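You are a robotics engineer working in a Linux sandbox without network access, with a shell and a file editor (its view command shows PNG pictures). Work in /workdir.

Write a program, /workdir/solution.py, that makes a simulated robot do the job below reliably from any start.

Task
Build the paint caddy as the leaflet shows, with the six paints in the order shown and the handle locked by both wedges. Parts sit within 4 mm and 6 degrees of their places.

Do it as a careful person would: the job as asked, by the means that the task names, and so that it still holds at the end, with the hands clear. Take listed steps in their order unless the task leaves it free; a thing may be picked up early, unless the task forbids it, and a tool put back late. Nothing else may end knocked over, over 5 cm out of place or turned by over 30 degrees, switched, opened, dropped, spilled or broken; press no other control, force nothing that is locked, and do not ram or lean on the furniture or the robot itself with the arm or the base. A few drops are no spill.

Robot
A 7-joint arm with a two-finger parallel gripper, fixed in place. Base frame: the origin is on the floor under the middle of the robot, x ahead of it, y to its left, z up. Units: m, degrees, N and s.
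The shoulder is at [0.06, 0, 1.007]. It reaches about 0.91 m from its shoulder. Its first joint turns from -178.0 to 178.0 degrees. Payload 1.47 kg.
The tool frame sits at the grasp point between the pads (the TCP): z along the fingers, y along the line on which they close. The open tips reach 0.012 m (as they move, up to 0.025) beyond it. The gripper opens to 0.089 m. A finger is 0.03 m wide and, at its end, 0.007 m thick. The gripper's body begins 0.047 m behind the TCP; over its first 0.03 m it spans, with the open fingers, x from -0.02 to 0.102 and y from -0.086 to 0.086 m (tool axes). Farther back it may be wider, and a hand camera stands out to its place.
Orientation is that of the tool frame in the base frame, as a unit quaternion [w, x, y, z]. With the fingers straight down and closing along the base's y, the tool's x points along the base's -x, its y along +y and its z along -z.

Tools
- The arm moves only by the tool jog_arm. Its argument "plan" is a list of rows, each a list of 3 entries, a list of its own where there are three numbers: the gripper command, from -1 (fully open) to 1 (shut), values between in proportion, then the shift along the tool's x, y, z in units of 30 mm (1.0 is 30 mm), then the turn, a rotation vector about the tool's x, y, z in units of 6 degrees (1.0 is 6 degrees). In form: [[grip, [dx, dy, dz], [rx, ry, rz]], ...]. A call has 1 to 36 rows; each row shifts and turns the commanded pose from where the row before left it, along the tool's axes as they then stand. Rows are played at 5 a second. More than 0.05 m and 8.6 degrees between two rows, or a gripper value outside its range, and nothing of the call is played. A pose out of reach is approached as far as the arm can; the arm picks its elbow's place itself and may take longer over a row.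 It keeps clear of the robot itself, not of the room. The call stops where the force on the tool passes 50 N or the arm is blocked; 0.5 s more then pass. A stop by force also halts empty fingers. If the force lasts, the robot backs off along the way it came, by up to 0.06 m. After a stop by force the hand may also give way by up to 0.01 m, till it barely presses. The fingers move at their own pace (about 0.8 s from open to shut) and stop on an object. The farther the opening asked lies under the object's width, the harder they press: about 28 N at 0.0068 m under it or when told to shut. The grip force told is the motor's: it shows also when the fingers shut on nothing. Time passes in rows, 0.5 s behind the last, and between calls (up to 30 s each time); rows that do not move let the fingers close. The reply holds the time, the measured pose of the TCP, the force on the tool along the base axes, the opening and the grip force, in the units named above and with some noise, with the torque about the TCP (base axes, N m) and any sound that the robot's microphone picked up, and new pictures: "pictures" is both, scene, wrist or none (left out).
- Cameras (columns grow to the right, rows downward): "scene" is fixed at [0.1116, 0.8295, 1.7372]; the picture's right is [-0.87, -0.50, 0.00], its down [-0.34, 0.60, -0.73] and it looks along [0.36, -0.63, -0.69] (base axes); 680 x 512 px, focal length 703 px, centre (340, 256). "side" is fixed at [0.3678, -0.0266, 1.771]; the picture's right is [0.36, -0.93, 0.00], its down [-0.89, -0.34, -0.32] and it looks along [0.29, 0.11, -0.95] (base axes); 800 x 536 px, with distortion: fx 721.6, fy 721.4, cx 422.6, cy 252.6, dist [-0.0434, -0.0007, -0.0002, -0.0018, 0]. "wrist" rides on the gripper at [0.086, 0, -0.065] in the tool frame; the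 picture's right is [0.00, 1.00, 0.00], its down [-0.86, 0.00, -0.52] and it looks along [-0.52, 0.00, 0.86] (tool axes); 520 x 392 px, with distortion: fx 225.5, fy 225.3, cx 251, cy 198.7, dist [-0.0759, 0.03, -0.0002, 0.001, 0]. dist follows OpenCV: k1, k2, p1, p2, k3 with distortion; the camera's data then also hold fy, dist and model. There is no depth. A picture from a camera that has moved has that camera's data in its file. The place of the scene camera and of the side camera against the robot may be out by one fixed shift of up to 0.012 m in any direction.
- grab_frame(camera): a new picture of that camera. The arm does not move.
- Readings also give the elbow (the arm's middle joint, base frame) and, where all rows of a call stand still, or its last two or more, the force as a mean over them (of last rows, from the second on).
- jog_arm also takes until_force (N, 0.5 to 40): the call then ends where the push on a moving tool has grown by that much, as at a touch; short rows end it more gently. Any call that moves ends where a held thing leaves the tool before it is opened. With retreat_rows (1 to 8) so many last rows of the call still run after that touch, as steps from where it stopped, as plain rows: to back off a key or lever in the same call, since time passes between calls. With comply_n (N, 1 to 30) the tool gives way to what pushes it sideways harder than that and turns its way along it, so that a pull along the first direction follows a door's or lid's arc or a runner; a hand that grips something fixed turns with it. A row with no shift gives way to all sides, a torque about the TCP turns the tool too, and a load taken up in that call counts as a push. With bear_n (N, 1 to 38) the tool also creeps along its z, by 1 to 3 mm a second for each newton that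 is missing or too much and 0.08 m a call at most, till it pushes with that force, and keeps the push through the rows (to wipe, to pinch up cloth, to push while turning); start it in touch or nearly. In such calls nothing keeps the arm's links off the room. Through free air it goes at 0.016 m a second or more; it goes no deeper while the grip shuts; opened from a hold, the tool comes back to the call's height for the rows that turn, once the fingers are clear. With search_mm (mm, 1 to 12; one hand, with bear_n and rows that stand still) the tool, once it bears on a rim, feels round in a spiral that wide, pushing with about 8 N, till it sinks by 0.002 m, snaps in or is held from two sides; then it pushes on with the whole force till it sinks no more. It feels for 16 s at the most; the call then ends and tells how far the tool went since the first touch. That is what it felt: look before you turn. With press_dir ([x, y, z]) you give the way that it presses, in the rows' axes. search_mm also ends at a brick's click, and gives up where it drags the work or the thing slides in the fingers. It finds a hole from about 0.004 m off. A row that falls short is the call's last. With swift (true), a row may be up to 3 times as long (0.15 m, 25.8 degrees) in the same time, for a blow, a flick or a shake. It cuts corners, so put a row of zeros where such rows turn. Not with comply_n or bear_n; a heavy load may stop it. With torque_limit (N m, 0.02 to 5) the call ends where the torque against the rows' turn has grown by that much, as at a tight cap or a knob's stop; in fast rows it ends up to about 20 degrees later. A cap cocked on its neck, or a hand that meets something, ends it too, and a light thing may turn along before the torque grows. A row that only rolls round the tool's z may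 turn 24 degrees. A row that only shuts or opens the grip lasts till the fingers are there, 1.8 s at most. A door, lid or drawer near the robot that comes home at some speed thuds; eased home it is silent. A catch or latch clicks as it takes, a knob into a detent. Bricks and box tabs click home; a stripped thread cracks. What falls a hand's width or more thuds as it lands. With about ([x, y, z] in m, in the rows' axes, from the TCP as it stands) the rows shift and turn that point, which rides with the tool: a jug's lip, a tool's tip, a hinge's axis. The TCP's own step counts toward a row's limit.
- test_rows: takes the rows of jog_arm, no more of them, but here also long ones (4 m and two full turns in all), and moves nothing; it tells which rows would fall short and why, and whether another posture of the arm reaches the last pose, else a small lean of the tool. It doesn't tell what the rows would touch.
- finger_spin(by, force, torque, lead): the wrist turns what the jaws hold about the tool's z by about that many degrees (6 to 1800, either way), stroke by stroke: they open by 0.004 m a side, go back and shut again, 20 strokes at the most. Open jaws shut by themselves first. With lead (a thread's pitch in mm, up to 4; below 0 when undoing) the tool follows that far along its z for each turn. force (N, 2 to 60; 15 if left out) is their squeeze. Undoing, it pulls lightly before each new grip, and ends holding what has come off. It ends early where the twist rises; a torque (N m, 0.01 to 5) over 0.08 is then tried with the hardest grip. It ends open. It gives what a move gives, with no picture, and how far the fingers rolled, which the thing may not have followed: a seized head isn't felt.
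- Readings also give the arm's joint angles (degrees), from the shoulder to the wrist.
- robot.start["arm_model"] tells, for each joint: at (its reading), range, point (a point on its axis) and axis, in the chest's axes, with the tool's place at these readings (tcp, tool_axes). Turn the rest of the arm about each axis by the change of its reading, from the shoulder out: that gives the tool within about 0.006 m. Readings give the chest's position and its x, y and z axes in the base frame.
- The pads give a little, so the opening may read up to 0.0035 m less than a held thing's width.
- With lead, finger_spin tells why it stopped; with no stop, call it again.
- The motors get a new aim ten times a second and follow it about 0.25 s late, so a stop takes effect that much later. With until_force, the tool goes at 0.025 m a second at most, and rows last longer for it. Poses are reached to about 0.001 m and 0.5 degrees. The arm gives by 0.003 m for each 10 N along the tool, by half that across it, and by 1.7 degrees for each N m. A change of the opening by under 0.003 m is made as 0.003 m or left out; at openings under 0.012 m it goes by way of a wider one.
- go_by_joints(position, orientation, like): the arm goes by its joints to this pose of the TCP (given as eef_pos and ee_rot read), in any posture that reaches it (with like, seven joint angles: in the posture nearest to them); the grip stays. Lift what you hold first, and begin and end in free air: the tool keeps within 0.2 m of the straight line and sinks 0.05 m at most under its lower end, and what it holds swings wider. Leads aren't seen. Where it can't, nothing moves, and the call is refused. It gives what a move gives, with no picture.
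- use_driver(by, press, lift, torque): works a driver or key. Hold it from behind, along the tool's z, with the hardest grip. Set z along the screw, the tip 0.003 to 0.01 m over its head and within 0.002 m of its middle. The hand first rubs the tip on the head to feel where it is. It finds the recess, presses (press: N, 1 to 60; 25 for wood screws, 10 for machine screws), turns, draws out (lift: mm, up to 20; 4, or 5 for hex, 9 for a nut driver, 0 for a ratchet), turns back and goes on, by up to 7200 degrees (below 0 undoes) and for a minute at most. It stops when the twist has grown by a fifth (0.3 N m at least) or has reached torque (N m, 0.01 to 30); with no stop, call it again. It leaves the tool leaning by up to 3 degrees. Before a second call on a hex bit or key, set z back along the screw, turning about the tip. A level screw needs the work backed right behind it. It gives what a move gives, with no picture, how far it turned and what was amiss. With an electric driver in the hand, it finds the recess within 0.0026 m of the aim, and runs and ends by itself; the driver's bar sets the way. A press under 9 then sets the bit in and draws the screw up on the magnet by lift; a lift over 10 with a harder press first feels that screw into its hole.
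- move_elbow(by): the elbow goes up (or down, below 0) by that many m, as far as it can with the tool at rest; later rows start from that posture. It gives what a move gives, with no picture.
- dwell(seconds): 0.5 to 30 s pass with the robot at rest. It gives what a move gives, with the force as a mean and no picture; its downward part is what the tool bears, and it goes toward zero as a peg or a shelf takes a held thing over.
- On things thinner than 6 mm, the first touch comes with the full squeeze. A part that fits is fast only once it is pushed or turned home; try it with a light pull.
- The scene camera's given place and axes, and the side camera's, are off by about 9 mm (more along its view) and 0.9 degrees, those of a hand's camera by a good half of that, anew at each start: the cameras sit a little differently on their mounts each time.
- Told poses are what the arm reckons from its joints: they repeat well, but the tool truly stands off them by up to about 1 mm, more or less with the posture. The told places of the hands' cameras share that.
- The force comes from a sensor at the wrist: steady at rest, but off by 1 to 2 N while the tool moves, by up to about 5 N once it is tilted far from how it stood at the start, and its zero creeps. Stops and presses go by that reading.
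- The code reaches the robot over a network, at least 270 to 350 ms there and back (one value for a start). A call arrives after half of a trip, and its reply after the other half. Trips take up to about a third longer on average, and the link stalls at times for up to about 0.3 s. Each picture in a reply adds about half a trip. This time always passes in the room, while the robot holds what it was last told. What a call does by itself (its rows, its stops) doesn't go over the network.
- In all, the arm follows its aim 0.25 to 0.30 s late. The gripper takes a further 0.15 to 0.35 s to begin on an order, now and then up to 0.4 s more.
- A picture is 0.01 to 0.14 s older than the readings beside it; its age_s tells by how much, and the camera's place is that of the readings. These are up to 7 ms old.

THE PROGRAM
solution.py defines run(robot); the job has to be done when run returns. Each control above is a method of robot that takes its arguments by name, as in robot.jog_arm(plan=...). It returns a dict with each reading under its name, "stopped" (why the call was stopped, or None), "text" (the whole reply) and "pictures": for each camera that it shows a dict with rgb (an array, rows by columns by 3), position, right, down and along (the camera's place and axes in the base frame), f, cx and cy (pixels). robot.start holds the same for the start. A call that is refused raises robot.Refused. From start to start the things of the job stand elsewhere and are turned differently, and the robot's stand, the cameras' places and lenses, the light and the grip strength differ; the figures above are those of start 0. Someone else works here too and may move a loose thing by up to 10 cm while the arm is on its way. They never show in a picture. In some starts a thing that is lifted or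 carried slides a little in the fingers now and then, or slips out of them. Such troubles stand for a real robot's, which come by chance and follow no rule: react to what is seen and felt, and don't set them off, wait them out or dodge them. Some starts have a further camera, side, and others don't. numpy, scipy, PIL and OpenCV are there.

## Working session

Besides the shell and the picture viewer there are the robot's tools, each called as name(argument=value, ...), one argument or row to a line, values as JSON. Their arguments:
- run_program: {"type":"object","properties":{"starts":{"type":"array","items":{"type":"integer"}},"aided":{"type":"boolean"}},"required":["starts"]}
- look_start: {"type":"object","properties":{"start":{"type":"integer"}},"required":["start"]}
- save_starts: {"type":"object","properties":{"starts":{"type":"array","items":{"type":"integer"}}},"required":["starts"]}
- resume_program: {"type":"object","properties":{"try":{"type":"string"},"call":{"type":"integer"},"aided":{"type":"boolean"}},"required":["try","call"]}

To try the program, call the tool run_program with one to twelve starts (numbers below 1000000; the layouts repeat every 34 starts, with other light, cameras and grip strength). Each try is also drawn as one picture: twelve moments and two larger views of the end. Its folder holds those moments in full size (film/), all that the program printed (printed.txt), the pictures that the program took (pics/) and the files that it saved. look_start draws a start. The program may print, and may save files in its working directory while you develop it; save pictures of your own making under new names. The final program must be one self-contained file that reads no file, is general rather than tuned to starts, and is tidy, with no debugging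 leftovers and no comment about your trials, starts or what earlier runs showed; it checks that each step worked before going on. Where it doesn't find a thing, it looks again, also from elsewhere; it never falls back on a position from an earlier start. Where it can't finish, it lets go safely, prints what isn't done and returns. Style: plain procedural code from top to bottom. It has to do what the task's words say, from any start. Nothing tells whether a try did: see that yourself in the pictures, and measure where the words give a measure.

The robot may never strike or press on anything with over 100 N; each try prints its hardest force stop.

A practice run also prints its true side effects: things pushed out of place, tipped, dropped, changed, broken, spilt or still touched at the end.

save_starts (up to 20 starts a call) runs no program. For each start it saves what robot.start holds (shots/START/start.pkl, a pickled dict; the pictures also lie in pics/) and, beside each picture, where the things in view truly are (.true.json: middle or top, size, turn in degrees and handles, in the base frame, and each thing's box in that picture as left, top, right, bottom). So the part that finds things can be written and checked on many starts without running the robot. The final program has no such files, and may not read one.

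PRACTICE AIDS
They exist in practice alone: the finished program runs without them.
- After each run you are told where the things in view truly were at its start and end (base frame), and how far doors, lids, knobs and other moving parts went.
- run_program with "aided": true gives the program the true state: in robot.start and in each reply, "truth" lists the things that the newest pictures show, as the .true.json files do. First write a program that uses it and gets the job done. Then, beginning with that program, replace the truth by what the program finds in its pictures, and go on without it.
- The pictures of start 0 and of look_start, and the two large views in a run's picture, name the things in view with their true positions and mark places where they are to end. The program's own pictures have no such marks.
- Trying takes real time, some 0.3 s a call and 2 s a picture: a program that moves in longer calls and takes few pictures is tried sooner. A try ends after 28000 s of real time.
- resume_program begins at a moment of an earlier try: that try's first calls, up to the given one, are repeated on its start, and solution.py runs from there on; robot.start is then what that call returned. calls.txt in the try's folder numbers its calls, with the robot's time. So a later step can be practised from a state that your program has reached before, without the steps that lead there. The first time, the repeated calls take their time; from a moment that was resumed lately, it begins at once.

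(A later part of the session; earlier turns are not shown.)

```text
#381 t756   fit right wedge  [-0.13 -0.08  0.04 -0.   -0.   -1.01] sup 0.87 [-133.62  215.93    1.88    0.      0.     -0.22]
#387 t765   fit right wedge  [ 0.43  0.19  0.01 -0.    0.   -3.4 ] sup 0.85 [-134.46  216.21    1.85    0.      0.     -2.61]
#389 t770   move ok   [-134.75  216.38   69.65    0.01    0.12   -2.55] err [-0.29 -0.15 -0.3   0.01 -0.12 -0.06] F [0.5, 0.2, -0.3] [-0.01, 0.07, 0.01]  
#390 t771   fit right wedge  [-0.08  0.1   0.06 -0.    0.    1.35] sup 0.82 [-133.85  215.61    1.91    0.      0.     -1.26]
#392 t773   shut 5.8999999999999995 19.7 [0.5, -0.2, -0.2]
#395 t779    HELD truth-est [-0.15 -0.05 -1.2 ] yaw -93.0 tilt 0 est [-0.04  0.06 -2.63]
#395 t779   fit right wedge HELD [ 0.17 -0.    0.    0.    0.   -0.  ] sup 0.42 
#397 t785   move ok   [  0.06 -99.39 180.17   0.24  -0.23   0.09] err [ 0.19 -0.09 -0.17  0.24  0.23 -0.09] F [0.2, 0.3, -0.8] [-0.03, 0.03, 0.01]  
#398 t786    HELD truth-est [ 0.13 -0.08 -1.5 ] yaw -90.0 tilt 1 est [ 0.18 -0.16  0.02]
#398 t786   fit right wedge HELD [-0.56 -0.12 -0.    0.   -0.   -0.  ] sup 0.50 
#398 t786   fit deck  [-0.15 -0.91  0.03  0.   -0.    0.18] sup 0.95 [ 0.17 -1.19 59.87  0.    0.    0.29]
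#398 t786   fit base  [-0.75  0.91  0.07 -0.    0.    0.  ] sup 0.71 
#398 t786   fit handle  [-0.05 -0.06 -0.14 -0.   -0.   -0.08] sup 0.84 [ -0.66  -0.52 149.8    0.    -0.     0.05]
#400 t793   move ok   [  0.   -99.46 154.86   0.02   0.34   0.26] err [ 0.98 -0.34  0.14  0.02 -0.34 -0.26] F [0.1, 0.0, -0.3] [0.02, 0.02, 0.01]  
#401 t795   move ok   [ -0.26 -99.35 141.96   0.02   0.23   0.26] err [ 0.59 -0.45  0.04  0.02 -0.23 -0.26] F [-0.2, 0.4, -0.6] [-0.04, -0.03, 0.01]  
#402 t798   move ok   [  0.24 -99.55 137.56   0.02   0.23   0.26] err [ 1.08 -0.25 -2.56  0.02 -0.23 -0.26] F [-1.2, 0.4, 3.8] [-0.05, 0.12, 0.02]  
#406 t804    truth handle wedge [   2. -100.  165.] -89.0 0
#406 t804   fit deck  [-0.22  0.03  0.03  0.   -0.    0.01] sup 0.97 [ 0.53 -0.88 59.96  0.   -0.    0.01]
#406 t804   fit base  [-0.3   0.76  0.09 -0.   -0.    0.04] sup 0.76 
#406 t804   fit handle  [-0.21  0.53 -0.04 -0.   -0.   -0.03] sup 0.91 [ -0.87   0.01 149.87   0.     0.     0.02]
#406 t804   fit right wedge  [ 0.2  -0.25  0.58 -0.24  0.22 -1.56] sup 0.72 [  0.12 -99.67 138.47  -0.22   0.45  -1.35]
#406 t804 end []
 
 
 
 
 
 
 
 
 
 
 
 
 
 
 
 
 
 
 
 
 
 
 
 
 
 
 
 
 
 

left: []

start 7: the program ran to its end; ended at 596 s after 289 calls; force stops 0; side effects: none; picture: runs/016_start7/film.png
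truly, at the start (base frame, m): caddy side middle [0.597, 0.215, 0.774], turned -90.0 degrees; caddy side middle [0.652, 0.215, 0.774], turned -90.0 degrees; caddy divider middle [0.707, 0.215, 0.774], turned -90.0 degrees; bottle deck middle [0.675, -0.295, 0.762], turned -90.0 degrees; sealed red paint middle [0.562, -0.365, 0.799], turned -82.0 degrees; sealed orange paint middle [0.492, -0.225, 0.799], turned -104.0 degrees; sealed yellow paint middle [0.562, -0.295, 0.799], turned -70.0 degrees; sealed green paint middle [0.492, -0.365, 0.799], turned -95.0 degrees; sealed blue paint middle [0.562, -0.225, 0.799], turned -78.0 degrees; sealed purple paint middle [0.492, -0.295, 0.799], turned -108.0 degrees; caddy handle middle [0.502, -0.04, 0.765], turned -90.0 degrees; handle wedge middle [0.507, 0.175, 0.778], turned -90.0 degrees; handle wedge middle [0.507, 0.25, 0.778], turned -90.0 degrees
truly, at the end (base frame, m): caddy side middle [0.596, -0.04, 0.783], turned -90.0 degrees; caddy side middle [0.69, -0.04, 0.783], turned -90.0 degrees; caddy divider middle [0.643, -0.041, 0.783], turned -90.0 degrees; bottle deck middle [0.643, -0.04, 0.812], turned -90.0 degrees; sealed red paint middle [0.621, 0.014, 0.808], turned -82.0 degrees; sealed orange paint middle [0.62, -0.039, 0.808], turned -104.0 degrees; sealed yellow paint middle [0.62, -0.095, 0.808], turned -70.0 degrees; sealed green paint middle [0.546, -0.126, 0.799], turned -98.0 degrees; sealed blue paint middle [0.556, -0.19, 0.799], turned -81.0 degrees; sealed purple paint middle [0.667, -0.094, 0.808], turned -108.0 degrees; caddy handle middle [0.502, -0.034, 0.765], turned -90.0 degrees; handle wedge middle [0.507, 0.175, 0.778], turned -90.0 degrees; handle wedge middle [0.507,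 0.25, 0.778], turned -90.0 degrees; caddy base middle [0.643, -0.04, 0.836], turned -90.0 degrees; paint caddy work board middle [0.597, -0.04, 0.757], turned -90.0 degrees
8 -0.02 -0.45 -0.03 -0.11  0.  ] sup 1.00 [-23.72 -54.65   8.5    0.05   0.06   0.03]
#270 t563 ===== handle
#276 t572   fit handle  [-0.16 -0.07 -0.04 -0.   -0.   -0.12] sup 0.94 [-141.69   -1.23    9.91    0.      0.   -179.94]
#278 t577   move ok   [-142.25   23.52   29.64    0.13    0.13   90.19] err [-0.26 -0.53  0.26  0.17 -0.   -0.13] F [0.1, 0.5, 0.2] [-0.06, 0.02, 0.0]  
#279 t578   fit handle  [ 0.24  0.07  0.24 -0.   -0.    0.06] sup 0.94 [-141.93   -1.29   10.19    0.      0.   -179.87]
#281 t581   shut 18.2 28.2 [0.0, 0.3, 0.1]
#283 t585    HELD truth-est [ 0.14  0.41 -0.95] yaw -90.0 tilt 0 est [  -0.02    0.05 -179.83]
#283 t585   fit handle HELD [-0.01  0.42 -0.    0.    0.   -0.04] sup 0.76 
#284 t587   STOPPED stopped in row 6: the held thing left the tool; the commanded pose is now the measured one
#284 t587 FAILED handle Dropped it slipped out of the fingers at [-142.04   24.52  179.94    0.      0.     90.19] torque: [-0.06, 0.0, -0.01]
finger_gap: 0.0
grip_force: 22.6
joint angles: [1.3, -2.6, -3.2, 126.6, -0.1, 56.1, -91.8]
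elbow: [0.0989, -0.002, 1.302]
joints allow a turn about the tool's z of: [260.0, -80.0]
chest position: [0.0, 0.0002, 1.0069]
chest axes: [[1.0, 0.0, 0.0], [0.0, 1.0, 0.0], [0.0, 0.0, 1.0]]
stopped in row 6: the held thing left the tool; the commanded pose is now the measured one
#289 t596    truth caddy side [-47.   0.  34.] -90.0 0
#289 t596    truth caddy side [47.  0. 34.] -90.0 0
#289 t596    truth caddy divider [ 0. -1. 34.] -90.0 0
#289 t596    truth bottle deck [ 0.  0. 63.] -90.0 0
#289 t596    truth sealed red paint [-22.  54.  59.] -82.0 0
#289 t596    truth sealed orange paint [-23.   1.  59.] -104.0 0
#289 t596    truth sealed yellow paint [-23. -55.  59.] -70.0 0
#289 t596    truth sealed green paint [-97. -86.  50.] -98.0 0
#289 t596    truth sealed blue paint [ -87. -150.   50.] -81.0 0
#289 t596    truth sealed purple paint [ 24. -54.  59.] -108.0 0
#289 t596    truth caddy handle [-141.    6.   16.] -90.0 0
#289 t596    truth handle wedge [-136.  215.   29.] -90.0 0
#289 t596    truth handle wedge [-136.  290.   29.] -90.0 0
#289 t596    truth caddy base [ 0.  0. 87.] -90.0 0
#289 t596    truth paint caddy work board [-46.   0.   8.] -90.0 0
Stopped: it slipped out of the fingers
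#289 t596 end ['green paint', 'blue paint', 'handle', 'left wedge', 'right wedge']
 
 
 
 
 
 
 
 
 
 
 
 
 
 
 
 
 
 
 
 
 
 
 
 
 
 
 
 
 
 

left: ['green paint', 'blue paint', 'handle', 'left wedge', 'right wedge']

start 8: the program ran to its end; ended at 274 s after 142 calls; force stops 0; side effects: caddy divider is still touched; picture: runs/016_start8/film.png
truly, at the start (base frame, m): caddy side middle [0.597, 0.415, 0.774], turned -90.0 degrees; caddy side middle [0.652, 0.415, 0.774], turned -90.0 degrees; caddy divider middle [0.707, 0.415, 0.774], turned -90.0 degrees; bottle deck middle [0.675, -0.095, 0.762], turned -90.0 degrees; sealed red paint middle [0.562, -0.165, 0.799], turned -82.0 degrees; sealed orange paint middle [0.492, -0.025, 0.799], turned -104.0 degrees; sealed yellow paint middle [0.562, -0.095, 0.799], turned -70.0 degrees; sealed green paint middle [0.492, -0.165, 0.799], turned -95.0 degrees; sealed blue paint middle [0.562, -0.025, 0.799], turned -78.0 degrees; sealed purple paint middle [0.492, -0.095, 0.799], turned -108.0 degrees; caddy handle middle [0.502, 0.16, 0.765], turned -90.0 degrees; handle wedge middle [0.507, 0.375, 0.778], turned -90.0 degrees; handle wedge middle [0.507, 0.45, 0.778], turned -90.0 degrees; caddy base middle [0.642, 0.16, 0.836], turned -90.0 degrees; paint caddy work board middle [0.597, 0.16, 0.757], turned -90.0 degrees
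truly, at the end (base frame, m): caddy side middle [0.533, 0.155, 0.783], turned -83.0 degrees; caddy side middle [0.558, 0.409, 0.774], turned -83.0 degrees; caddy divider middle [0.646, 0.159, 0.833], turned -93.0 degrees; bottle deck middle [0.644, -0.088, 0.762], turned -83.0 degrees; sealed red paint middle [0.542, -0.171, 0.799], turned -74.0 degrees; sealed orange paint middle [0.454, -0.042, 0.799], turned -97.0 degrees; sealed yellow paint middle [0.532, -0.102, 0.799], turned -63.0 degrees; sealed green paint middle [0.472, -0.181, 0.799], turned -87.0 degrees; sealed blue paint middle [0.523, -0.033, 0.799], turned -71.0 degrees; sealed purple paint middle [0.463, -0.111, 0.799], turned -100.0 degrees; caddy handle middle [0.441, 0.143, 0.765], turned -83.0 degrees; handle wedge middle [0.418, 0.357, 0.778], turned -83.0 degrees; handle wedge middle [0.409, 0.432, 0.778], turned -83.0 degrees; caddy base middle [0.58, 0.161, 0.836], turned -83.0 degrees; paint caddy work board middle [0.534, 0.155, 0.757], turned -83.0 degrees; paint caddy leaflet middle [0.967, 0.215, 0.873], turned -101.0 degrees
t252    HELD truth-est [-2.07 -1.18  0.86] yaw -93.0 tilt 1 est [ 0.12 -0.03  0.02]
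#128 t252   fit divider HELD [-0.12 -0.    0.    0.   -0.    0.01] sup 0.83 
#128 t252   fit base  [ 0.43  0.74  0.14 -0.   -0.    0.14] sup 0.19 
#130 t256   move STOP [ 1.35 -0.31 60.06 -0.    0.02 -0.15] err [-0.31 -0.09 -0.06  0.02 -0.    0.15] F [0.1, -0.2, 0.2] [-0.01, -0.02, 0.01]  
#131 t257   move ok   [-0.27  0.21 65.96 -0.    0.02 -0.15] err [ 0.21 -0.32  0.04  0.02 -0.    0.15] F [-0.4, -0.3, -0.5] [0.05, -0.05, 0.0]  
#132 t258    HELD truth-est [-1.93 -0.98  1.45] yaw -93.0 tilt 1 est [ 0.1  -0.03 -0.13]
#132 t258   fit divider HELD [-0.12  0.01  0.    0.   -0.   -0.01] sup 0.89 
#132 t258   fit base  [ 0.33 -0.74  0.1  -0.    0.   -0.29] sup 0.19 
#134 t262   move STOP [-0.97  0.21 60.1  -0.    0.02  0.15] err [ 0.22  0.53  0.04  0.02 -0.   -0.15] F [-0.2, -0.1, -0.1] [-0.01, -0.04, 0.0]  
#135 t263   move ok   [-0.04 -0.24 66.   -0.    0.02  0.15] err [-0.24  0.05 -0.    0.02 -0.   -0.15] F [-0.2, 0.1, -0.6] [-0.01, -0.05, -0.01]  
#136 t264    HELD truth-est [-2.01 -0.57  1.66] yaw -93.0 tilt 1 est [ 0.11 -0.02  0.16]
#136 t264   fit divider HELD [-0.17  0.    0.    0.   -0.    0.01] sup 0.89 
#136 t264   fit base  [ 0.22  0.49  0.01 -0.    0.   -0.17] sup 0.13 
#138 t268   move STOP [-0.19  1.62 60.08 -0.    0.02  0.32] err [ 0.22 -0.02  0.05  0.02 -0.   -0.32] F [-0.4, -0.1, 0.4] [-0.02, -0.1, 0.01]  
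#139 t269   move ok   [-0.5   0.09 65.52  0.08  0.11  0.32] err [-0.   -0.23  0.52  0.11  0.08 -0.32] F [-0.3, 0.1, -0.6] [-0.01, -0.04, -0.01]  
#140 t270    HELD truth-est [-1.65 -0.59  1.46] yaw -93.0 tilt 1 est [ 0.12 -0.02  0.33]
#140 t270   fit divider HELD [-0.16 -0.    0.    0.   -0.   -0.01] sup 0.91 
#140 t270   fit base  [-0.12  0.22  0.06 -0.   -0.    0.24] sup 0.17 
#142 t273   move STOP [-0.34 -1.29 60.11  0.16  0.03  0.09] err [-0.08 -0.26 -0.01  0.03  0.16 -0.09] F [-0.2, 0.3, 0.1] [-0.06, -0.03, 0.0]  
#142 t273 FAILED divider Trouble the divider does not go in at [ -0.55 -27.58 128.11   0.39  -0.37  90.05] 
Stopped: the divider does not go in
#142 t273 end ['back side', 'divider', 'deck', 'green paint', 'blue paint', 'purple paint', 'red paint', 'orange paint', 'yellow paint', 'handle', 'left wedge', 'right wedge']
 
 
 
 
 
 
 
 
 
 
 
 
 
 
 
 
 
 
 
 
 
 
 
 
 
 
 
 
 
 

left: ['back side', 'divider', 'deck', 'green paint', 'blue paint', 'purple paint', 'red paint', 'orange paint', 'yellow paint', 'handle', 'left wedge', 'right wedge']

start 9: the program ran to its end; ended at 282 s after 137 calls; force stops 0; side effects: none; picture: runs/016_start9/film.png
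truly, at the start (base frame, m): caddy side middle [0.647, 0.265, 0.774], turned -90.0 degrees; caddy side middle [0.702, 0.265, 0.774], turned -90.0 degrees; caddy divider middle [0.757, 0.265, 0.774], turned -90.0 degrees; bottle deck middle [0.725, -0.245, 0.762], turned -90.0 degrees; sealed red paint middle [0.612, -0.315, 0.799], turned -82.0 degrees; sealed orange paint middle [0.542, -0.175, 0.799], turned -104.0 degrees; sealed yellow paint middle [0.612, -0.245, 0.799], turned -70.0 degrees; sealed green paint middle [0.542, -0.315, 0.799], turned -95.0 degrees; sealed blue paint middle [0.612, -0.175, 0.799], turned -78.0 degrees; sealed purple paint middle [0.542, -0.245, 0.799], turned -108.0 degrees; caddy handle middle [0.552, 0.01, 0.765], turned -90.0 degrees; handle wedge middle [0.557, 0.225, 0.778], turned -90.0 degrees; handle wedge middle [0.557, 0.3, 0.778], turned -90.0 degrees
truly, at the end (base frame, m): caddy side middle [0.645, 0.011, 0.783], turned -91.0 degrees; caddy side middle [0.739, 0.009, 0.783], turned -91.0 degrees; caddy divider middle [0.69, 0.007, 0.791], turned -82.0 degrees; bottle deck middle [0.693, 0.01, 0.82], turned -91.0 degrees; sealed red paint middle [0.612, -0.315, 0.799], turned -82.0 degrees; sealed orange paint middle [0.542, -0.175, 0.799], turned -104.0 degrees; sealed yellow paint middle [0.612, -0.245, 0.799], turned -70.0 degrees; sealed green paint middle [0.542, -0.315, 0.799], turned -95.0 degrees; sealed blue paint middle [0.612, -0.175, 0.799], turned -78.0 degrees; sealed purple paint middle [0.542, -0.245, 0.799], turned -108.0 degrees; caddy handle middle [0.552, 0.01, 0.765], turned -90.0 degrees; handle wedge middle [0.557, 0.225, 0.778], turned -90.0 degrees; handle wedge middle [0.557, 0.3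, 0.778], turned -90.0 degrees; caddy base middle [0.692, 0.01, 0.836], turned -91.0 degrees; paint caddy work board middle [0.647, 0.01, 0.757], turned -90.0 degrees; paint caddy leaflet middle [0.935, -0.045, 0.873], turned -94.0 degrees

#116 t235    truth sealed purple paint [-150. -254.   50.] -108.0 0
#116 t235    truth caddy handle [-140.    1.   16.] -90.0 0
#116 t235    truth handle wedge [-135.  216.   29.] -90.0 0
#116 t235    truth handle wedge [-135.  291.   29.] -90.0 0
#116 t235    truth caddy base [ 0.  0. 87.] -91.0 0
#116 t235    truth paint caddy work board [-45.   1.   8.] -90.0 0
#116 t235    truth paint caddy leaflet [243. -54. 124.] -94.0 0
#116 t235 ===== deck
#120 t242   fit deck  [-0.22  0.1   0.18 -0.    0.    0.01] sup 0.97 [  37.03 -253.68   10.05   -0.      0.      0.78]
#122 t247   move ok   [  37.05 -226.52   25.43    0.      0.23   41.73] err [ 0.4   0.14 -0.38  0.08 -0.21  0.05] F [0.4, 0.3, 0.1] [-0.06, 0.05, 0.0]  
#123 t248   fit deck  [ 0.15 -0.12  0.47  0.    0.   -0.09] sup 0.97 [  37.19 -253.79   10.34    0.      0.      0.69]
#125 t251   shut 48.800000000000004 26.8 [0.2, 0.6, -0.1]
#127 t255    HELD truth-est [-0.03 -0.01 -1.27] yaw -90.0 tilt 0 est [0.19 0.15 0.76]
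#127 t255   fit deck HELD [ 0.52 -0.05 -0.01 -0.1  -0.01  0.42] sup 0.89 
#129 t261   move ok   [ -0.39  -0.27 179.65  -0.17  -0.13   0.2 ] err [-0.54 -0.17  0.42 -0.21 -0.02 -0.2 ] F [0.2, 0.2, -0.5] [-0.02, 0.01, 0.01]  
#130 t262    HELD truth-est [-0.15  0.05 -0.68] yaw -90.0 tilt 0 est [-0.19 -0.15  0.21]
#130 t262   fit deck HELD [-0.11 -0.06 -0.   -0.07 -0.01 -0.06] sup 0.89 
#130 t262   fit base  [ 0.87  0.23  0.1   0.   -0.   -0.12] sup 0.91 
#132 t268   move ok   [ -0.51   0.28 160.62  -0.23  -0.17  -0.13] err [-0.14 -0.58 -0.51 -0.28 -0.02  0.13] F [0.2, 0.3, -0.6] [-0.04, 0.0, 0.0]  
#133 t276   move STOP [ 0.44 -0.31 69.42 -0.65 -0.33 -0.13] err [ 0.22  0.38 -0.02 -0.71 -0.18  0.13] F [0.2, 0.2, 0.2] [-0.15, 0.03, -0.01]  
#137 t282    truth bottle deck [ 1.  0. 71.] -91.0 5
#137 t282   fit base  [ 0.11  0.15  0.04  0.   -0.   -0.22] sup 0.69 
#137 t282   fit deck  [-0.27  0.81  4.6  -0.45  0.23 -0.15] sup 0.57 [ 0.03  0.4  64.55 -1.1  -0.1  -0.06]
#137 t282 FAILED deck Trouble the deck does not sit in its place at [ -0.29  27.33 154.14   0.12  -0.38  41.49] 
Stopped: the deck does not sit in its place
#137 t282 end ['divider', 'deck', 'green paint', 'blue paint', 'purple paint', 'red paint', 'orange paint', 'yellow paint', 'handle', 'left wedge', 'right wedge']
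 
 
 
 
 
 
 
 
 
 
 
 
 
 
 
 
 
 
 
 
 
 
 
 
 
 
 
 
 
 

left: ['divider', 'deck', 'green paint', 'blue paint', 'purple paint', 'red paint', 'orange paint', 'yellow paint', 'handle', 'left wedge', 'right wedge']

start 11: the program ran to its end; ended at 557 s after 277 calls; force stops 0; side effects: none; picture: runs/016_start11/film.png
truly, at the start (base frame, m): caddy side middle [0.547, 0.365, 0.774], turned -90.0 degrees; caddy side middle [0.602, 0.365, 0.774], turned -90.0 degrees; caddy divider middle [0.657, 0.365, 0.774], turned -90.0 degrees; bottle deck middle [0.625, -0.145, 0.762], turned -90.0 degrees; sealed red paint middle [0.512, -0.215, 0.799], turned -82.0 degrees; sealed orange paint middle [0.442, -0.075, 0.799], turned -104.0 degrees; sealed yellow paint middle [0.512, -0.145, 0.799], turned -70.0 degrees; sealed green paint middle [0.442, -0.215, 0.799], turned -95.0 degrees; sealed blue paint middle [0.512, -0.075, 0.799], turned -78.0 degrees; sealed purple paint middle [0.442, -0.145, 0.799], turned -108.0 degrees; caddy handle middle [0.452, 0.11, 0.765], turned -90.0 degrees; handle wedge middle [0.457, 0.325, 0.778], turned -90.0 degrees; handle wedge middle [0.457, 0.4, 0.778], turned -90.0 degrees; caddy base middle [0.592, 0.11, 0.836], turned -90.0 degrees; paint caddy work board middle [0.547, 0.11, 0.757], turned -90.0 degrees
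truly, at the end (base frame, m): caddy side middle [0.546, 0.111, 0.783], turned -90.0 degrees; caddy side middle [0.567, 0.369, 0.761], turned -90.0 degrees; caddy divider middle [0.593, 0.111, 0.783], turned -90.0 degrees; bottle deck middle [0.593, 0.111, 0.812], turned -90.0 degrees; sealed red paint middle [0.57, 0.164, 0.808], turned -81.0 degrees; sealed orange paint middle [0.57, 0.112, 0.808], turned -102.0 degrees; sealed yellow paint middle [0.57, 0.058, 0.808], turned -70.0 degrees; sealed green paint middle [0.617, 0.165, 0.808], turned -95.0 degrees; sealed blue paint middle [0.617, 0.112, 0.808], turned -80.0 degrees; sealed purple paint middle [0.617, 0.058, 0.808], turned -108.0 degrees; caddy handle middle [0.457, 0.097, 0.765], turned -89.0 degrees; handle wedge middle [0.457, 0.325, 0.778], turned -90.0 degrees; handle wedge middle [0.457, 0.4, 0.778], turned -90.0 degrees; caddy base middle [0.593, 0.111, 0.836], turned -90.0 degrees; paint caddy work board middle [0.547, 0.11, 0.757], turned -90.0 degrees; paint caddy leaflet middle [0.893, 0.125, 0.873], turned -72.0 degrees
 0.   -0.  ] sup 0.83 [-21.81 -53.96   8.54   0.07  -0.17   0.27]
#258 t523 ===== handle
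#264 t535   fit handle  [-0.31 -0.21  0.32  0.    0.   -0.06] sup 0.93 [-140.11   -2.03   10.18   -0.      0.      0.2 ]
#266 t539   move ok   [-140.28  -27.14   29.78   -0.13    0.13  -89.73] err [ 0.11  0.26  0.4  -0.17  0.   -0.07] F [0.4, 0.1, -0.1] [0.0, 0.06, 0.01]  
#267 t540   fit handle  [-0.06  0.09  0.33 -0.    0.   -0.03] sup 0.89 [-140.16   -1.94   10.2    -0.      0.      0.17]
#269 t543   shut 18.1 27.4 [0.3, 0.3, -0.4]
#271 t546    HELD truth-est [-0.39  1.08  0.11] yaw -90.0 tilt 0 est [0.   0.06 0.28]
#271 t546   fit handle HELD [-0.12 -0.42 -0.   -0.    0.   -0.03] sup 0.72 
#272 t549   STOPPED stopped in row 10: the held thing left the tool; the commanded pose is now the measured one
#272 t549 FAILED handle Dropped it slipped out of the fingers at [-106.6   -62.38  220.18   -0.13    0.13  -89.73] t_torque: [-0.03, 0.1, 0.01]
finger_gap: 0.0
grip_force: 20.1
joint angles: [-3.8, -7.7, 9.9, 124.7, 1.5, 63.0, 95.3]
elbow: [0.073, 0.008, 1.304]
joints allow a turn about the tool's z of: [80.0, -270.0]
chest position: [-0.0001, -0.0, 1.0071]
chest axes: [[1.0, 0.0, 0.0], [0.0, 1.0, 0.0], [0.0, 0.0, 1.0]]
stopped in row 10: the held thing left the tool; the commanded pose is now the measured one
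#277 t557    truth caddy side [-47.   0.  34.] -90.0 0
#277 t557    truth caddy side [-26. 258.  12.] -90.0 69
#277 t557    truth caddy divider [ 0.  0. 34.] -90.0 0
#277 t557    truth bottle deck [ 0.  0. 63.] -90.0 0
#277 t557    truth sealed red paint [-23.  53.  59.] -81.0 0
#277 t557    truth sealed orange paint [-23.   1.  59.] -102.0 0
#277 t557    truth sealed yellow paint [-23. -53.  59.] -70.0 0
#277 t557    truth sealed green paint [24. 54. 59.] -95.0 0
#277 t557    truth sealed blue paint [24.  1. 59.] -80.0 0
#277 t557    truth sealed purple paint [ 24. -53.  59.] -108.0 0
#277 t557    truth caddy handle [-136.  -14.   16.] -89.0 0
#277 t557    truth handle wedge [-136.  214.   29.] -90.0 0
#277 t557    truth handle wedge [-136.  289.   29.] -90.0 0
#277 t557    truth caddy base [ 0.  0. 87.] -90.0 0
#277 t557    truth paint caddy work board [-46.  -1.   8.] -90.0 0
#277 t557    truth paint caddy leaflet [300.  14. 124.] -72.0 0
Stopped: it slipped out of the fingers
#277 t557 end ['back side', 'handle', 'left wedge', 'right wedge']
 
 
 
 
 
 
 
 
 
 
 
 
 
 
 
 
 
 
 
 
 
 
 
 
 
 
 
 
 
 

left: ['back side', 'handle', 'left wedge', 'right wedge']

start 12: the program ran to its end; ended at 802 s after 393 calls; force stops 0; side effects: none; picture: runs/016_start12/film.png
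truly, at the start (base frame, m): caddy side middle [0.647, 0.315, 0.774], turned -90.0 degrees; caddy side middle [0.702, 0.315, 0.774], turned -90.0 degrees; caddy divider middle [0.757, 0.315, 0.774], turned -90.0 degrees; bottle deck middle [0.725, -0.195, 0.762], turned -90.0 degrees; sealed red paint middle [0.612, -0.265, 0.799], turned -82.0 degrees; sealed orange paint middle [0.542, -0.125, 0.799], turned -104.0 degrees; sealed yellow paint middle [0.612, -0.195, 0.799], turned -70.0 degrees; sealed green paint middle [0.542, -0.265, 0.799], turned -95.0 degrees; sealed blue paint middle [0.612, -0.125, 0.799], turned -78.0 degrees; sealed purple paint middle [0.542, -0.195, 0.799], turned -108.0 degrees; caddy handle middle [0.552, 0.06, 0.765], turned -90.0 degrees; handle wedge middle [0.557, 0.275, 0.778], turned -90.0 degrees; handle wedge middle [0.557, 0.35, 0.778], turned -90.0 degrees
truly, at the end (base frame, m): caddy side middle [0.646, 0.06, 0.783], turned -90.0 degrees; caddy side middle [0.74, 0.06, 0.783], turned -90.0 degrees; caddy divider middle [0.693, 0.061, 0.783], turned -90.0 degrees; bottle deck middle [0.694, 0.06, 0.812], turned -90.0 degrees; sealed red paint middle [0.671, 0.114, 0.808], turned -82.0 degrees; sealed orange paint middle [0.671, 0.06, 0.808], turned -104.0 degrees; sealed yellow paint middle [0.671, 0.006, 0.808], turned -70.0 degrees; sealed green paint middle [0.717, 0.115, 0.808], turned -98.0 degrees; sealed blue paint middle [0.717, 0.06, 0.808], turned -78.0 degrees; sealed purple paint middle [0.717, 0.007, 0.808], turned -108.0 degrees; caddy handle middle [0.693, 0.06, 0.905], turned -90.0 degrees; handle wedge middle [0.694, -0.039, 0.914], turned -90.0 degrees; handle wedge middle [0.693, 0.16, 0.914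], turned -90.0 degrees; caddy base middle [0.693, 0.06, 0.836], turned -90.0 degrees; paint caddy work board middle [0.647, 0.06, 0.757], turned -90.0 degrees; paint caddy leaflet middle [0.99, 0.066, 0.873], turned -98.0 degrees
56   fit handle  [-0.    0.55  0.07 -0.   -0.    0.05] sup 0.59 [  0.11  -0.25 149.95  -0.     0.     0.04]
#370 t756   fit left wedge  [0.26 0.44 0.54 0.3  0.1  0.96] sup 0.86 [  0.52  99.76 138.43   0.53   0.21   1.12]
#370 t756 ===== right wedge
#374 t762   fit right wedge  [-0.21 -0.09 -0.   -0.    0.   -0.56] sup 0.81 [-135.86  214.57    1.88   -0.      0.      1.06]
#376 t767   move ok   [-136.27  215.13   69.23    0.12    0.12    1.08] err [-0.41 -0.57  0.16  0.12 -0.12 -0.01] F [-0.1, 0.2, 0.2] [-0.03, -0.02, -0.01]  
#377 t768   fit right wedge  [-0.12 -0.13  0.01  0.    0.   -1.22] sup 0.85 [-135.97  214.43    1.9    -0.      0.     -0.15]
#379 t771   shut 5.8999999999999995 27.7 [0.5, 0.1, 0.2]
#382 t777    HELD truth-est [-0.24  1.06 -2.24] yaw -89.0 tilt 0 est [ 0.09 -0.01  0.97]
#382 t777   fit right wedge HELD [-0.86 -0.   -0.    0.   -0.   -0.  ] sup 0.42 
#384 t783   move ok   [ -0.01 -99.72 180.55  -0.22  -0.23   0.16] err [-0.46 -0.1  -0.55 -0.22  0.23 -0.16] F [0.4, -0.4, 0.2] [0.04, 0.05, -0.02]  
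#385 t784    HELD truth-est [ 0.91  0.73 -2.34] yaw -90.0 tilt 1 est [-0.26 -0.19  0.12]
#385 t784   fit right wedge HELD [-0.59  0.   -0.    0.   -0.   -0.  ] sup 0.42 
#385 t784   fit deck  [-0.53 -0.42  0.04  0.   -0.    0.13] sup 0.97 [ 0.2  -0.39 59.93 -0.    0.    0.13]
#385 t784   fit base  [-0.52  0.5   0.05 -0.   -0.    0.07] sup 0.77 
#385 t784   fit handle  [-0.25  0.08 -0.03 -0.   -0.   -0.09] sup 0.69 [ -0.15  -0.17 149.93   0.     0.    -0.05]
#387 t791   move ok   [ -0.04 -99.28 155.02   0.24   0.12  -0.04] err [ 0.33  0.08 -0.02  0.24 -0.12  0.04] F [0.6, 0.1, 0.1] [-0.02, 0.07, -0.01]  
#388 t793   move ok   [ -0.45 -99.47 141.82   0.24   0.12  -0.04] err [-0.07  0.28  0.18  0.24 -0.12  0.04] F [0.5, -0.2, 0.5] [0.01, 0.11, -0.01]  
#389 t796   move ok   [ -0.61 -99.67 136.72   0.23   0.    -0.04] err [-0.37  0.48 -1.72  0.23 -0.    0.04] F [-0.2, 0.1, 3.3] [-0.01, 0.09, -0.01]  
#393 t802    truth handle wedge [  1. -99. 165.] -90.0 0
#393 t802   fit deck  [ 0.36 -0.42  0.07  0.   -0.   -0.01] sup 0.96 [ 0.88 -0.91 60.02  0.    0.   -0.09]
#393 t802   fit base  [-0.49  0.49  0.03 -0.   -0.    0.06] sup 0.72 
#393 t802   fit handle  [-0.05  0.05 -0.09  0.   -0.    0.04] sup 0.67 [ -0.2   -0.12 149.88   0.     0.    -0.02]
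#393 t802   fit right wedge  [ 0.68 -0.32 -1.46 -0.3   0.04 -0.15] sup 0.74 [ -0.28 -99.57 136.5   -0.06   0.04  -0.17]
#393 t802 end []
 
 
 
 
 
 
 
 
 
 
 
 
 
 
 
 
 
 
 
 
 
 
 
 
 
 
 
 
 
 

left: []

start 13: the program ran to its end; ended at 609 s after 293 calls; force stops 0; side effects: none; picture: runs/016_start13/film.png
truly, at the start (base frame, m): caddy side middle [0.597, 0.365, 0.774], turned -90.0 degrees; caddy side middle [0.652, 0.365, 0.774], turned -90.0 degrees; caddy divider middle [0.707, 0.365, 0.774], turned -90.0 degrees; bottle deck middle [0.675, -0.145, 0.762], turned -90.0 degrees; sealed red paint middle [0.562, -0.215, 0.799], turned -82.0 degrees; sealed orange paint middle [0.492, -0.075, 0.799], turned -104.0 degrees; sealed yellow paint middle [0.562, -0.145, 0.799], turned -70.0 degrees; sealed green paint middle [0.492, -0.215, 0.799], turned -95.0 degrees; sealed blue paint middle [0.562, -0.075, 0.799], turned -78.0 degrees; sealed purple paint middle [0.492, -0.145, 0.799], turned -108.0 degrees; caddy handle middle [0.502, 0.11, 0.765], turned -90.0 degrees; handle wedge middle [0.507, 0.325, 0.778], turned -90.0 degrees; handle wedge middle [0.507, 0.4, 0.778], turned -90.0 degrees; caddy base middle [0.642, 0.11, 0.836], turned -90.0 degrees; paint caddy work board middle [0.597, 0.11, 0.757], turned -90.0 degrees
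truly, at the end (base frame, m): caddy side middle [0.596, 0.109, 0.783], turned -90.0 degrees; caddy side middle [0.69, 0.109, 0.783], turned -90.0 degrees; caddy divider middle [0.643, 0.11, 0.783], turned -90.0 degrees; bottle deck middle [0.643, 0.109, 0.812], turned -90.0 degrees; sealed red paint middle [0.62, 0.162, 0.808], turned -82.0 degrees; sealed orange paint middle [0.62, 0.109, 0.808], turned -104.0 degrees; sealed yellow paint middle [0.621, 0.055, 0.808], turned -70.0 degrees; sealed green paint middle [0.666, 0.164, 0.808], turned -95.0 degrees; sealed blue paint middle [0.667, 0.109, 0.808], turned -78.0 degrees; sealed purple paint middle [0.666, 0.055, 0.808], turned -108.0 degrees; caddy handle middle [0.502, 0.101, 0.765], turned -90.0 degrees; handle wedge middle [0.507, 0.325, 0.778], turned -90.0 degrees; handle wedge middle [0.507, 0.4, 0.778], turned -90.0 degrees; caddy base middle [0.643, 0.11, 0.836], turned -90.0 degrees; paint caddy work board middle [0.597, 0.11, 0.757], turned -90.0 degrees
0.07  0.   -0.   -0.01] sup 0.65 
#274 t574   fit yellow paint  [ 0.03 -0.06 -0.11  0.16  0.01  0.  ] sup 0.95 [-22.49 -54.35   8.83   0.16  -0.05  -0.34]
#274 t574 ===== handle
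#280 t586   fit handle  [ 0.18 -0.09  0.18 -0.   -0.    0.03] sup 0.93 [-140.22    1.38   10.11   -0.      0.     -0.14]
#282 t590   move ok   [-139.84  -23.43   29.66   -0.01   -0.    -90.01] err [-0.19 -0.44  0.45 -0.    0.01 -0.12] F [-0.3, -0.3, 0.4] [0.03, -0.05, 0.0]  
#283 t591   fit handle  [-0.02 -0.1   0.29 -0.   -0.   -0.02] sup 0.83 [-140.25    0.58   10.23   -0.      0.     -0.16]
#285 t594   shut 18.0 27.9 [-0.2, -0.4, 0.0]
#287 t598    HELD truth-est [ 0.51 -0.   -0.06] yaw -90.0 tilt 0 est [-0.02  0.17 -0.03]
#287 t598   fit handle HELD [-0.54 -0.28 -0.    0.    0.    0.05] sup 0.71 
#288 t600   STOPPED stopped in row 7: the held thing left the tool; the commanded pose is now the measured one
#288 t600 FAILED handle Dropped it slipped out of the fingers at [-141.43  -23.81  210.56   -0.01   -0.    -90.01] ist_torque: [0.04, -0.06, 0.0]
finger_gap: 0.0
grip_force: 19.9
joint angles: [2.1, -3.3, 8.7, 122.0, 0.6, 61.4, 100.4]
elbow: [0.094, 0.009, 1.3029]
joints allow a turn about the tool's z of: [70.0, -270.0]
chest position: [-0.0002, 0.0, 1.007]
chest axes: [[1.0, 0.0, 0.0], [0.0, 1.0, 0.0], [0.0, 0.0, 1.0]]
stopped in row 7: the held thing left the tool; the commanded pose is now the measured one
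#293 t608    truth caddy side [-47.  -1.  34.] -90.0 0
#293 t608    truth caddy side [47. -1. 34.] -90.0 0
#293 t608    truth caddy divider [ 0.  0. 34.] -90.0 0
#293 t608    truth bottle deck [ 0. -1. 63.] -90.0 0
#293 t608    truth sealed red paint [-23.  52.  59.] -82.0 0
#293 t608    truth sealed orange paint [-23.  -1.  59.] -104.0 0
#293 t608    truth sealed yellow paint [-22. -55.  59.] -70.0 0
#293 t608    truth sealed green paint [23. 54. 59.] -95.0 0
#293 t608    truth sealed blue paint [24. -1. 59.] -78.0 0
#293 t608    truth sealed purple paint [ 23. -55.  59.] -108.0 0
#293 t608    truth caddy handle [-141.   -9.   16.] -90.0 0
#293 t608    truth handle wedge [-136.  215.   29.] -90.0 0
#293 t608    truth handle wedge [-136.  290.   29.] -90.0 0
#293 t608    truth caddy base [ 0.  0. 87.] -90.0 0
#293 t608    truth paint caddy work board [-46.   0.   8.] -90.0 0
Stopped: it slipped out of the fingers
#293 t608 end ['handle', 'left wedge', 'right wedge']
 
 
 
 
 
 
 
 
 
 
 
 
 
 
 
 
 
 
 
 
 
 
 
 
 
 
 
 
 
 

left: ['handle', 'left wedge', 'right wedge']

start 15: the program ran to its end; ended at 805 s after 408 calls; force stops 0; side effects: none; picture: runs/016_start15/film.png
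truly, at the start (base frame, m): caddy side middle [0.597, 0.265, 0.774], turned -90.0 degrees; caddy side middle [0.652, 0.265, 0.774], turned -90.0 degrees; caddy divider middle [0.707, 0.265, 0.774], turned -90.0 degrees; bottle deck middle [0.675, -0.245, 0.762], turned -90.0 degrees; sealed red paint middle [0.562, -0.315, 0.799], turned -82.0 degrees; sealed orange paint middle [0.492, -0.175, 0.799], turned -104.0 degrees; sealed yellow paint middle [0.562, -0.245, 0.799], turned -70.0 degrees; sealed green paint middle [0.492, -0.315, 0.799], turned -95.0 degrees; sealed blue paint middle [0.562, -0.175, 0.799], turned -78.0 degrees; sealed purple paint middle [0.492, -0.245, 0.799], turned -108.0 degrees; caddy handle middle [0.502, 0.01, 0.765], turned -90.0 degrees; handle wedge middle [0.507, 0.225, 0.778], turned -90.0 degrees; handle wedge middle [0.507, 0.3, 0.778], turned -90.0 degrees
truly, at the end (base frame, m): caddy side middle [0.596, 0.011, 0.783], turned -90.0 degrees; caddy side middle [0.69, 0.011, 0.783], turned -90.0 degrees; caddy divider middle [0.643, 0.012, 0.783], turned -90.0 degrees; bottle deck middle [0.643, 0.012, 0.812], turned -90.0 degrees; sealed red paint middle [0.62, 0.065, 0.808], turned -82.0 degrees; sealed orange paint middle [0.62, 0.012, 0.808], turned -104.0 degrees; sealed yellow paint middle [0.62, -0.042, 0.808], turned -70.0 degrees; sealed green paint middle [0.667, 0.065, 0.808], turned -95.0 degrees; sealed blue paint middle [0.667, 0.011, 0.808], turned -78.0 degrees; sealed purple paint middle [0.667, -0.041, 0.808], turned -108.0 degrees; caddy handle middle [0.643, 0.01, 0.905], turned -90.0 degrees; handle wedge middle [0.507, 0.225, 0.778], turned -90.0 degrees; handle wedge middle [0.507, 0.3, 0.778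], turned -90.0 degrees; paint caddy work board middle [0.597, 0.01, 0.757], turned -90.0 degrees; caddy base middle [0.643, 0.011, 0.836], turned -90.0 degrees; lanyard peg middle [0.58, 0.727, 0.772], turned -90.0 degrees
1.16  0.79  0.04  0.    0.15] sup 0.77 [  0.13  -1.15 150.66   0.04  -0.15  -0.19]
#363 t732 ===== left wedge
#369 t741    truth lanyard peg [-63. 716.  23.] -90.0 0
#369 t741   fit left wedge  [ 0.1   0.03  0.03 -0.    0.   -0.78] sup 0.94 [-135.36  289.06    1.9    -0.      0.      1.19]
#371 t746   move ok   [-135.4   288.54   69.83    0.11    0.12    1.23] err [-0.05  0.52 -0.43  0.12 -0.12 -0.04] F [0.0, 0.4, 0.3] [-0.06, 0.0, 0.01]  
#372 t747   fit left wedge  [ 0.04 -0.28 -0.04 -0.    0.    0.7 ] sup 0.90 [-135.32  288.77    1.83   -0.      0.     -0.11]
#378 t756   fit left wedge  [ 0.63 -0.27 -0.01 -0.    0.   -0.92] sup 0.90 [-135.43  288.78    1.86   -0.      0.     -1.73]
#380 t760   move ok   [-135.2   288.24   69.13   -0.      0.23   -1.74] err [ 0.25  0.53  0.24 -0.   -0.23  0.01] F [-0.2, 0.1, 0.4] [-0.01, -0.04, 0.0]  
#381 t761   fit left wedge  [ 0.19 -0.11 -0.04 -0.   -0.    1.24] sup 0.82 [-135.24  288.66    1.83   -0.      0.     -0.49]
#387 t770   fit left wedge  [0.76 0.35 0.   0.   0.   2.02] sup 0.94 [-135.36  289.1     1.87   -0.      0.      0.28]
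#389 t775   move ok   [-135.1   288.64   69.43    0.11    0.12    0.09] err [ 0.26  0.46 -0.05  0.11 -0.12  0.2 ] F [-0.4, 0.4, 0.4] [-0.06, -0.06, 0.0]  
#390 t776   fit left wedge  [-0.22  0.27 -0.04  0.   -0.    1.42] sup 0.89 [-135.57  288.67    1.83   -0.      0.     -0.29]
#396 t784   fit left wedge  [ 0.78 -0.11 -0.    0.    0.    0.39] sup 0.87 [-135.28  289.02    1.87   -0.      0.      2.67]
#398 t789   move ok   [-135.6   289.34   69.33   -0.      0.12    2.61] err [-0.3  -0.33  0.04  0.   -0.12  0.06] F [-0.3, 0.3, 0.5] [-0.05, -0.05, 0.01]  
#399 t790   fit left wedge  [ 0.57 -0.23  0.04 -0.    0.   -1.5 ] sup 0.79 [-135.4   288.82    1.91   -0.      0.      1.17]
#405 t799   fit left wedge  [ 0.73 -0.21 -0.   -0.    0.   -1.28] sup 0.85 [-135.25  288.82    1.87   -0.      0.     -0.61]
#407 t804   move ok   [-135.1   288.94   69.43   -0.      0.23   -0.37] err [ 0.15 -0.12 -0.05 -0.   -0.23 -0.24] F [-0.3, 0.4, 0.4] [-0.05, -0.05, 0.0]  
#408 t804   fit left wedge  [ 0.09  0.1  -0.   -0.    0.   -1.27] sup 0.88 [-135.16  288.92    1.87   -0.      0.      0.12]
#408 t804 FAILED left wedge Trouble the left wedge could not be picked up at [-135.2   288.84   69.43    0.01    0.2    -0.43] 
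Stopped: the left wedge could not be picked up
#408 t804 end ['left wedge', 'right wedge']
 
 
 
 
 
 
 
 
 
 
 
 
 
 
 
 
 
 
 
 
 
 
 
 
 
 
 
 
 
 

left: ['left wedge', 'right wedge']

start 16: the program ran to its end; ended at 259 s after 119 calls; force stops 0; side effects: none; picture: runs/016_start16/film.png
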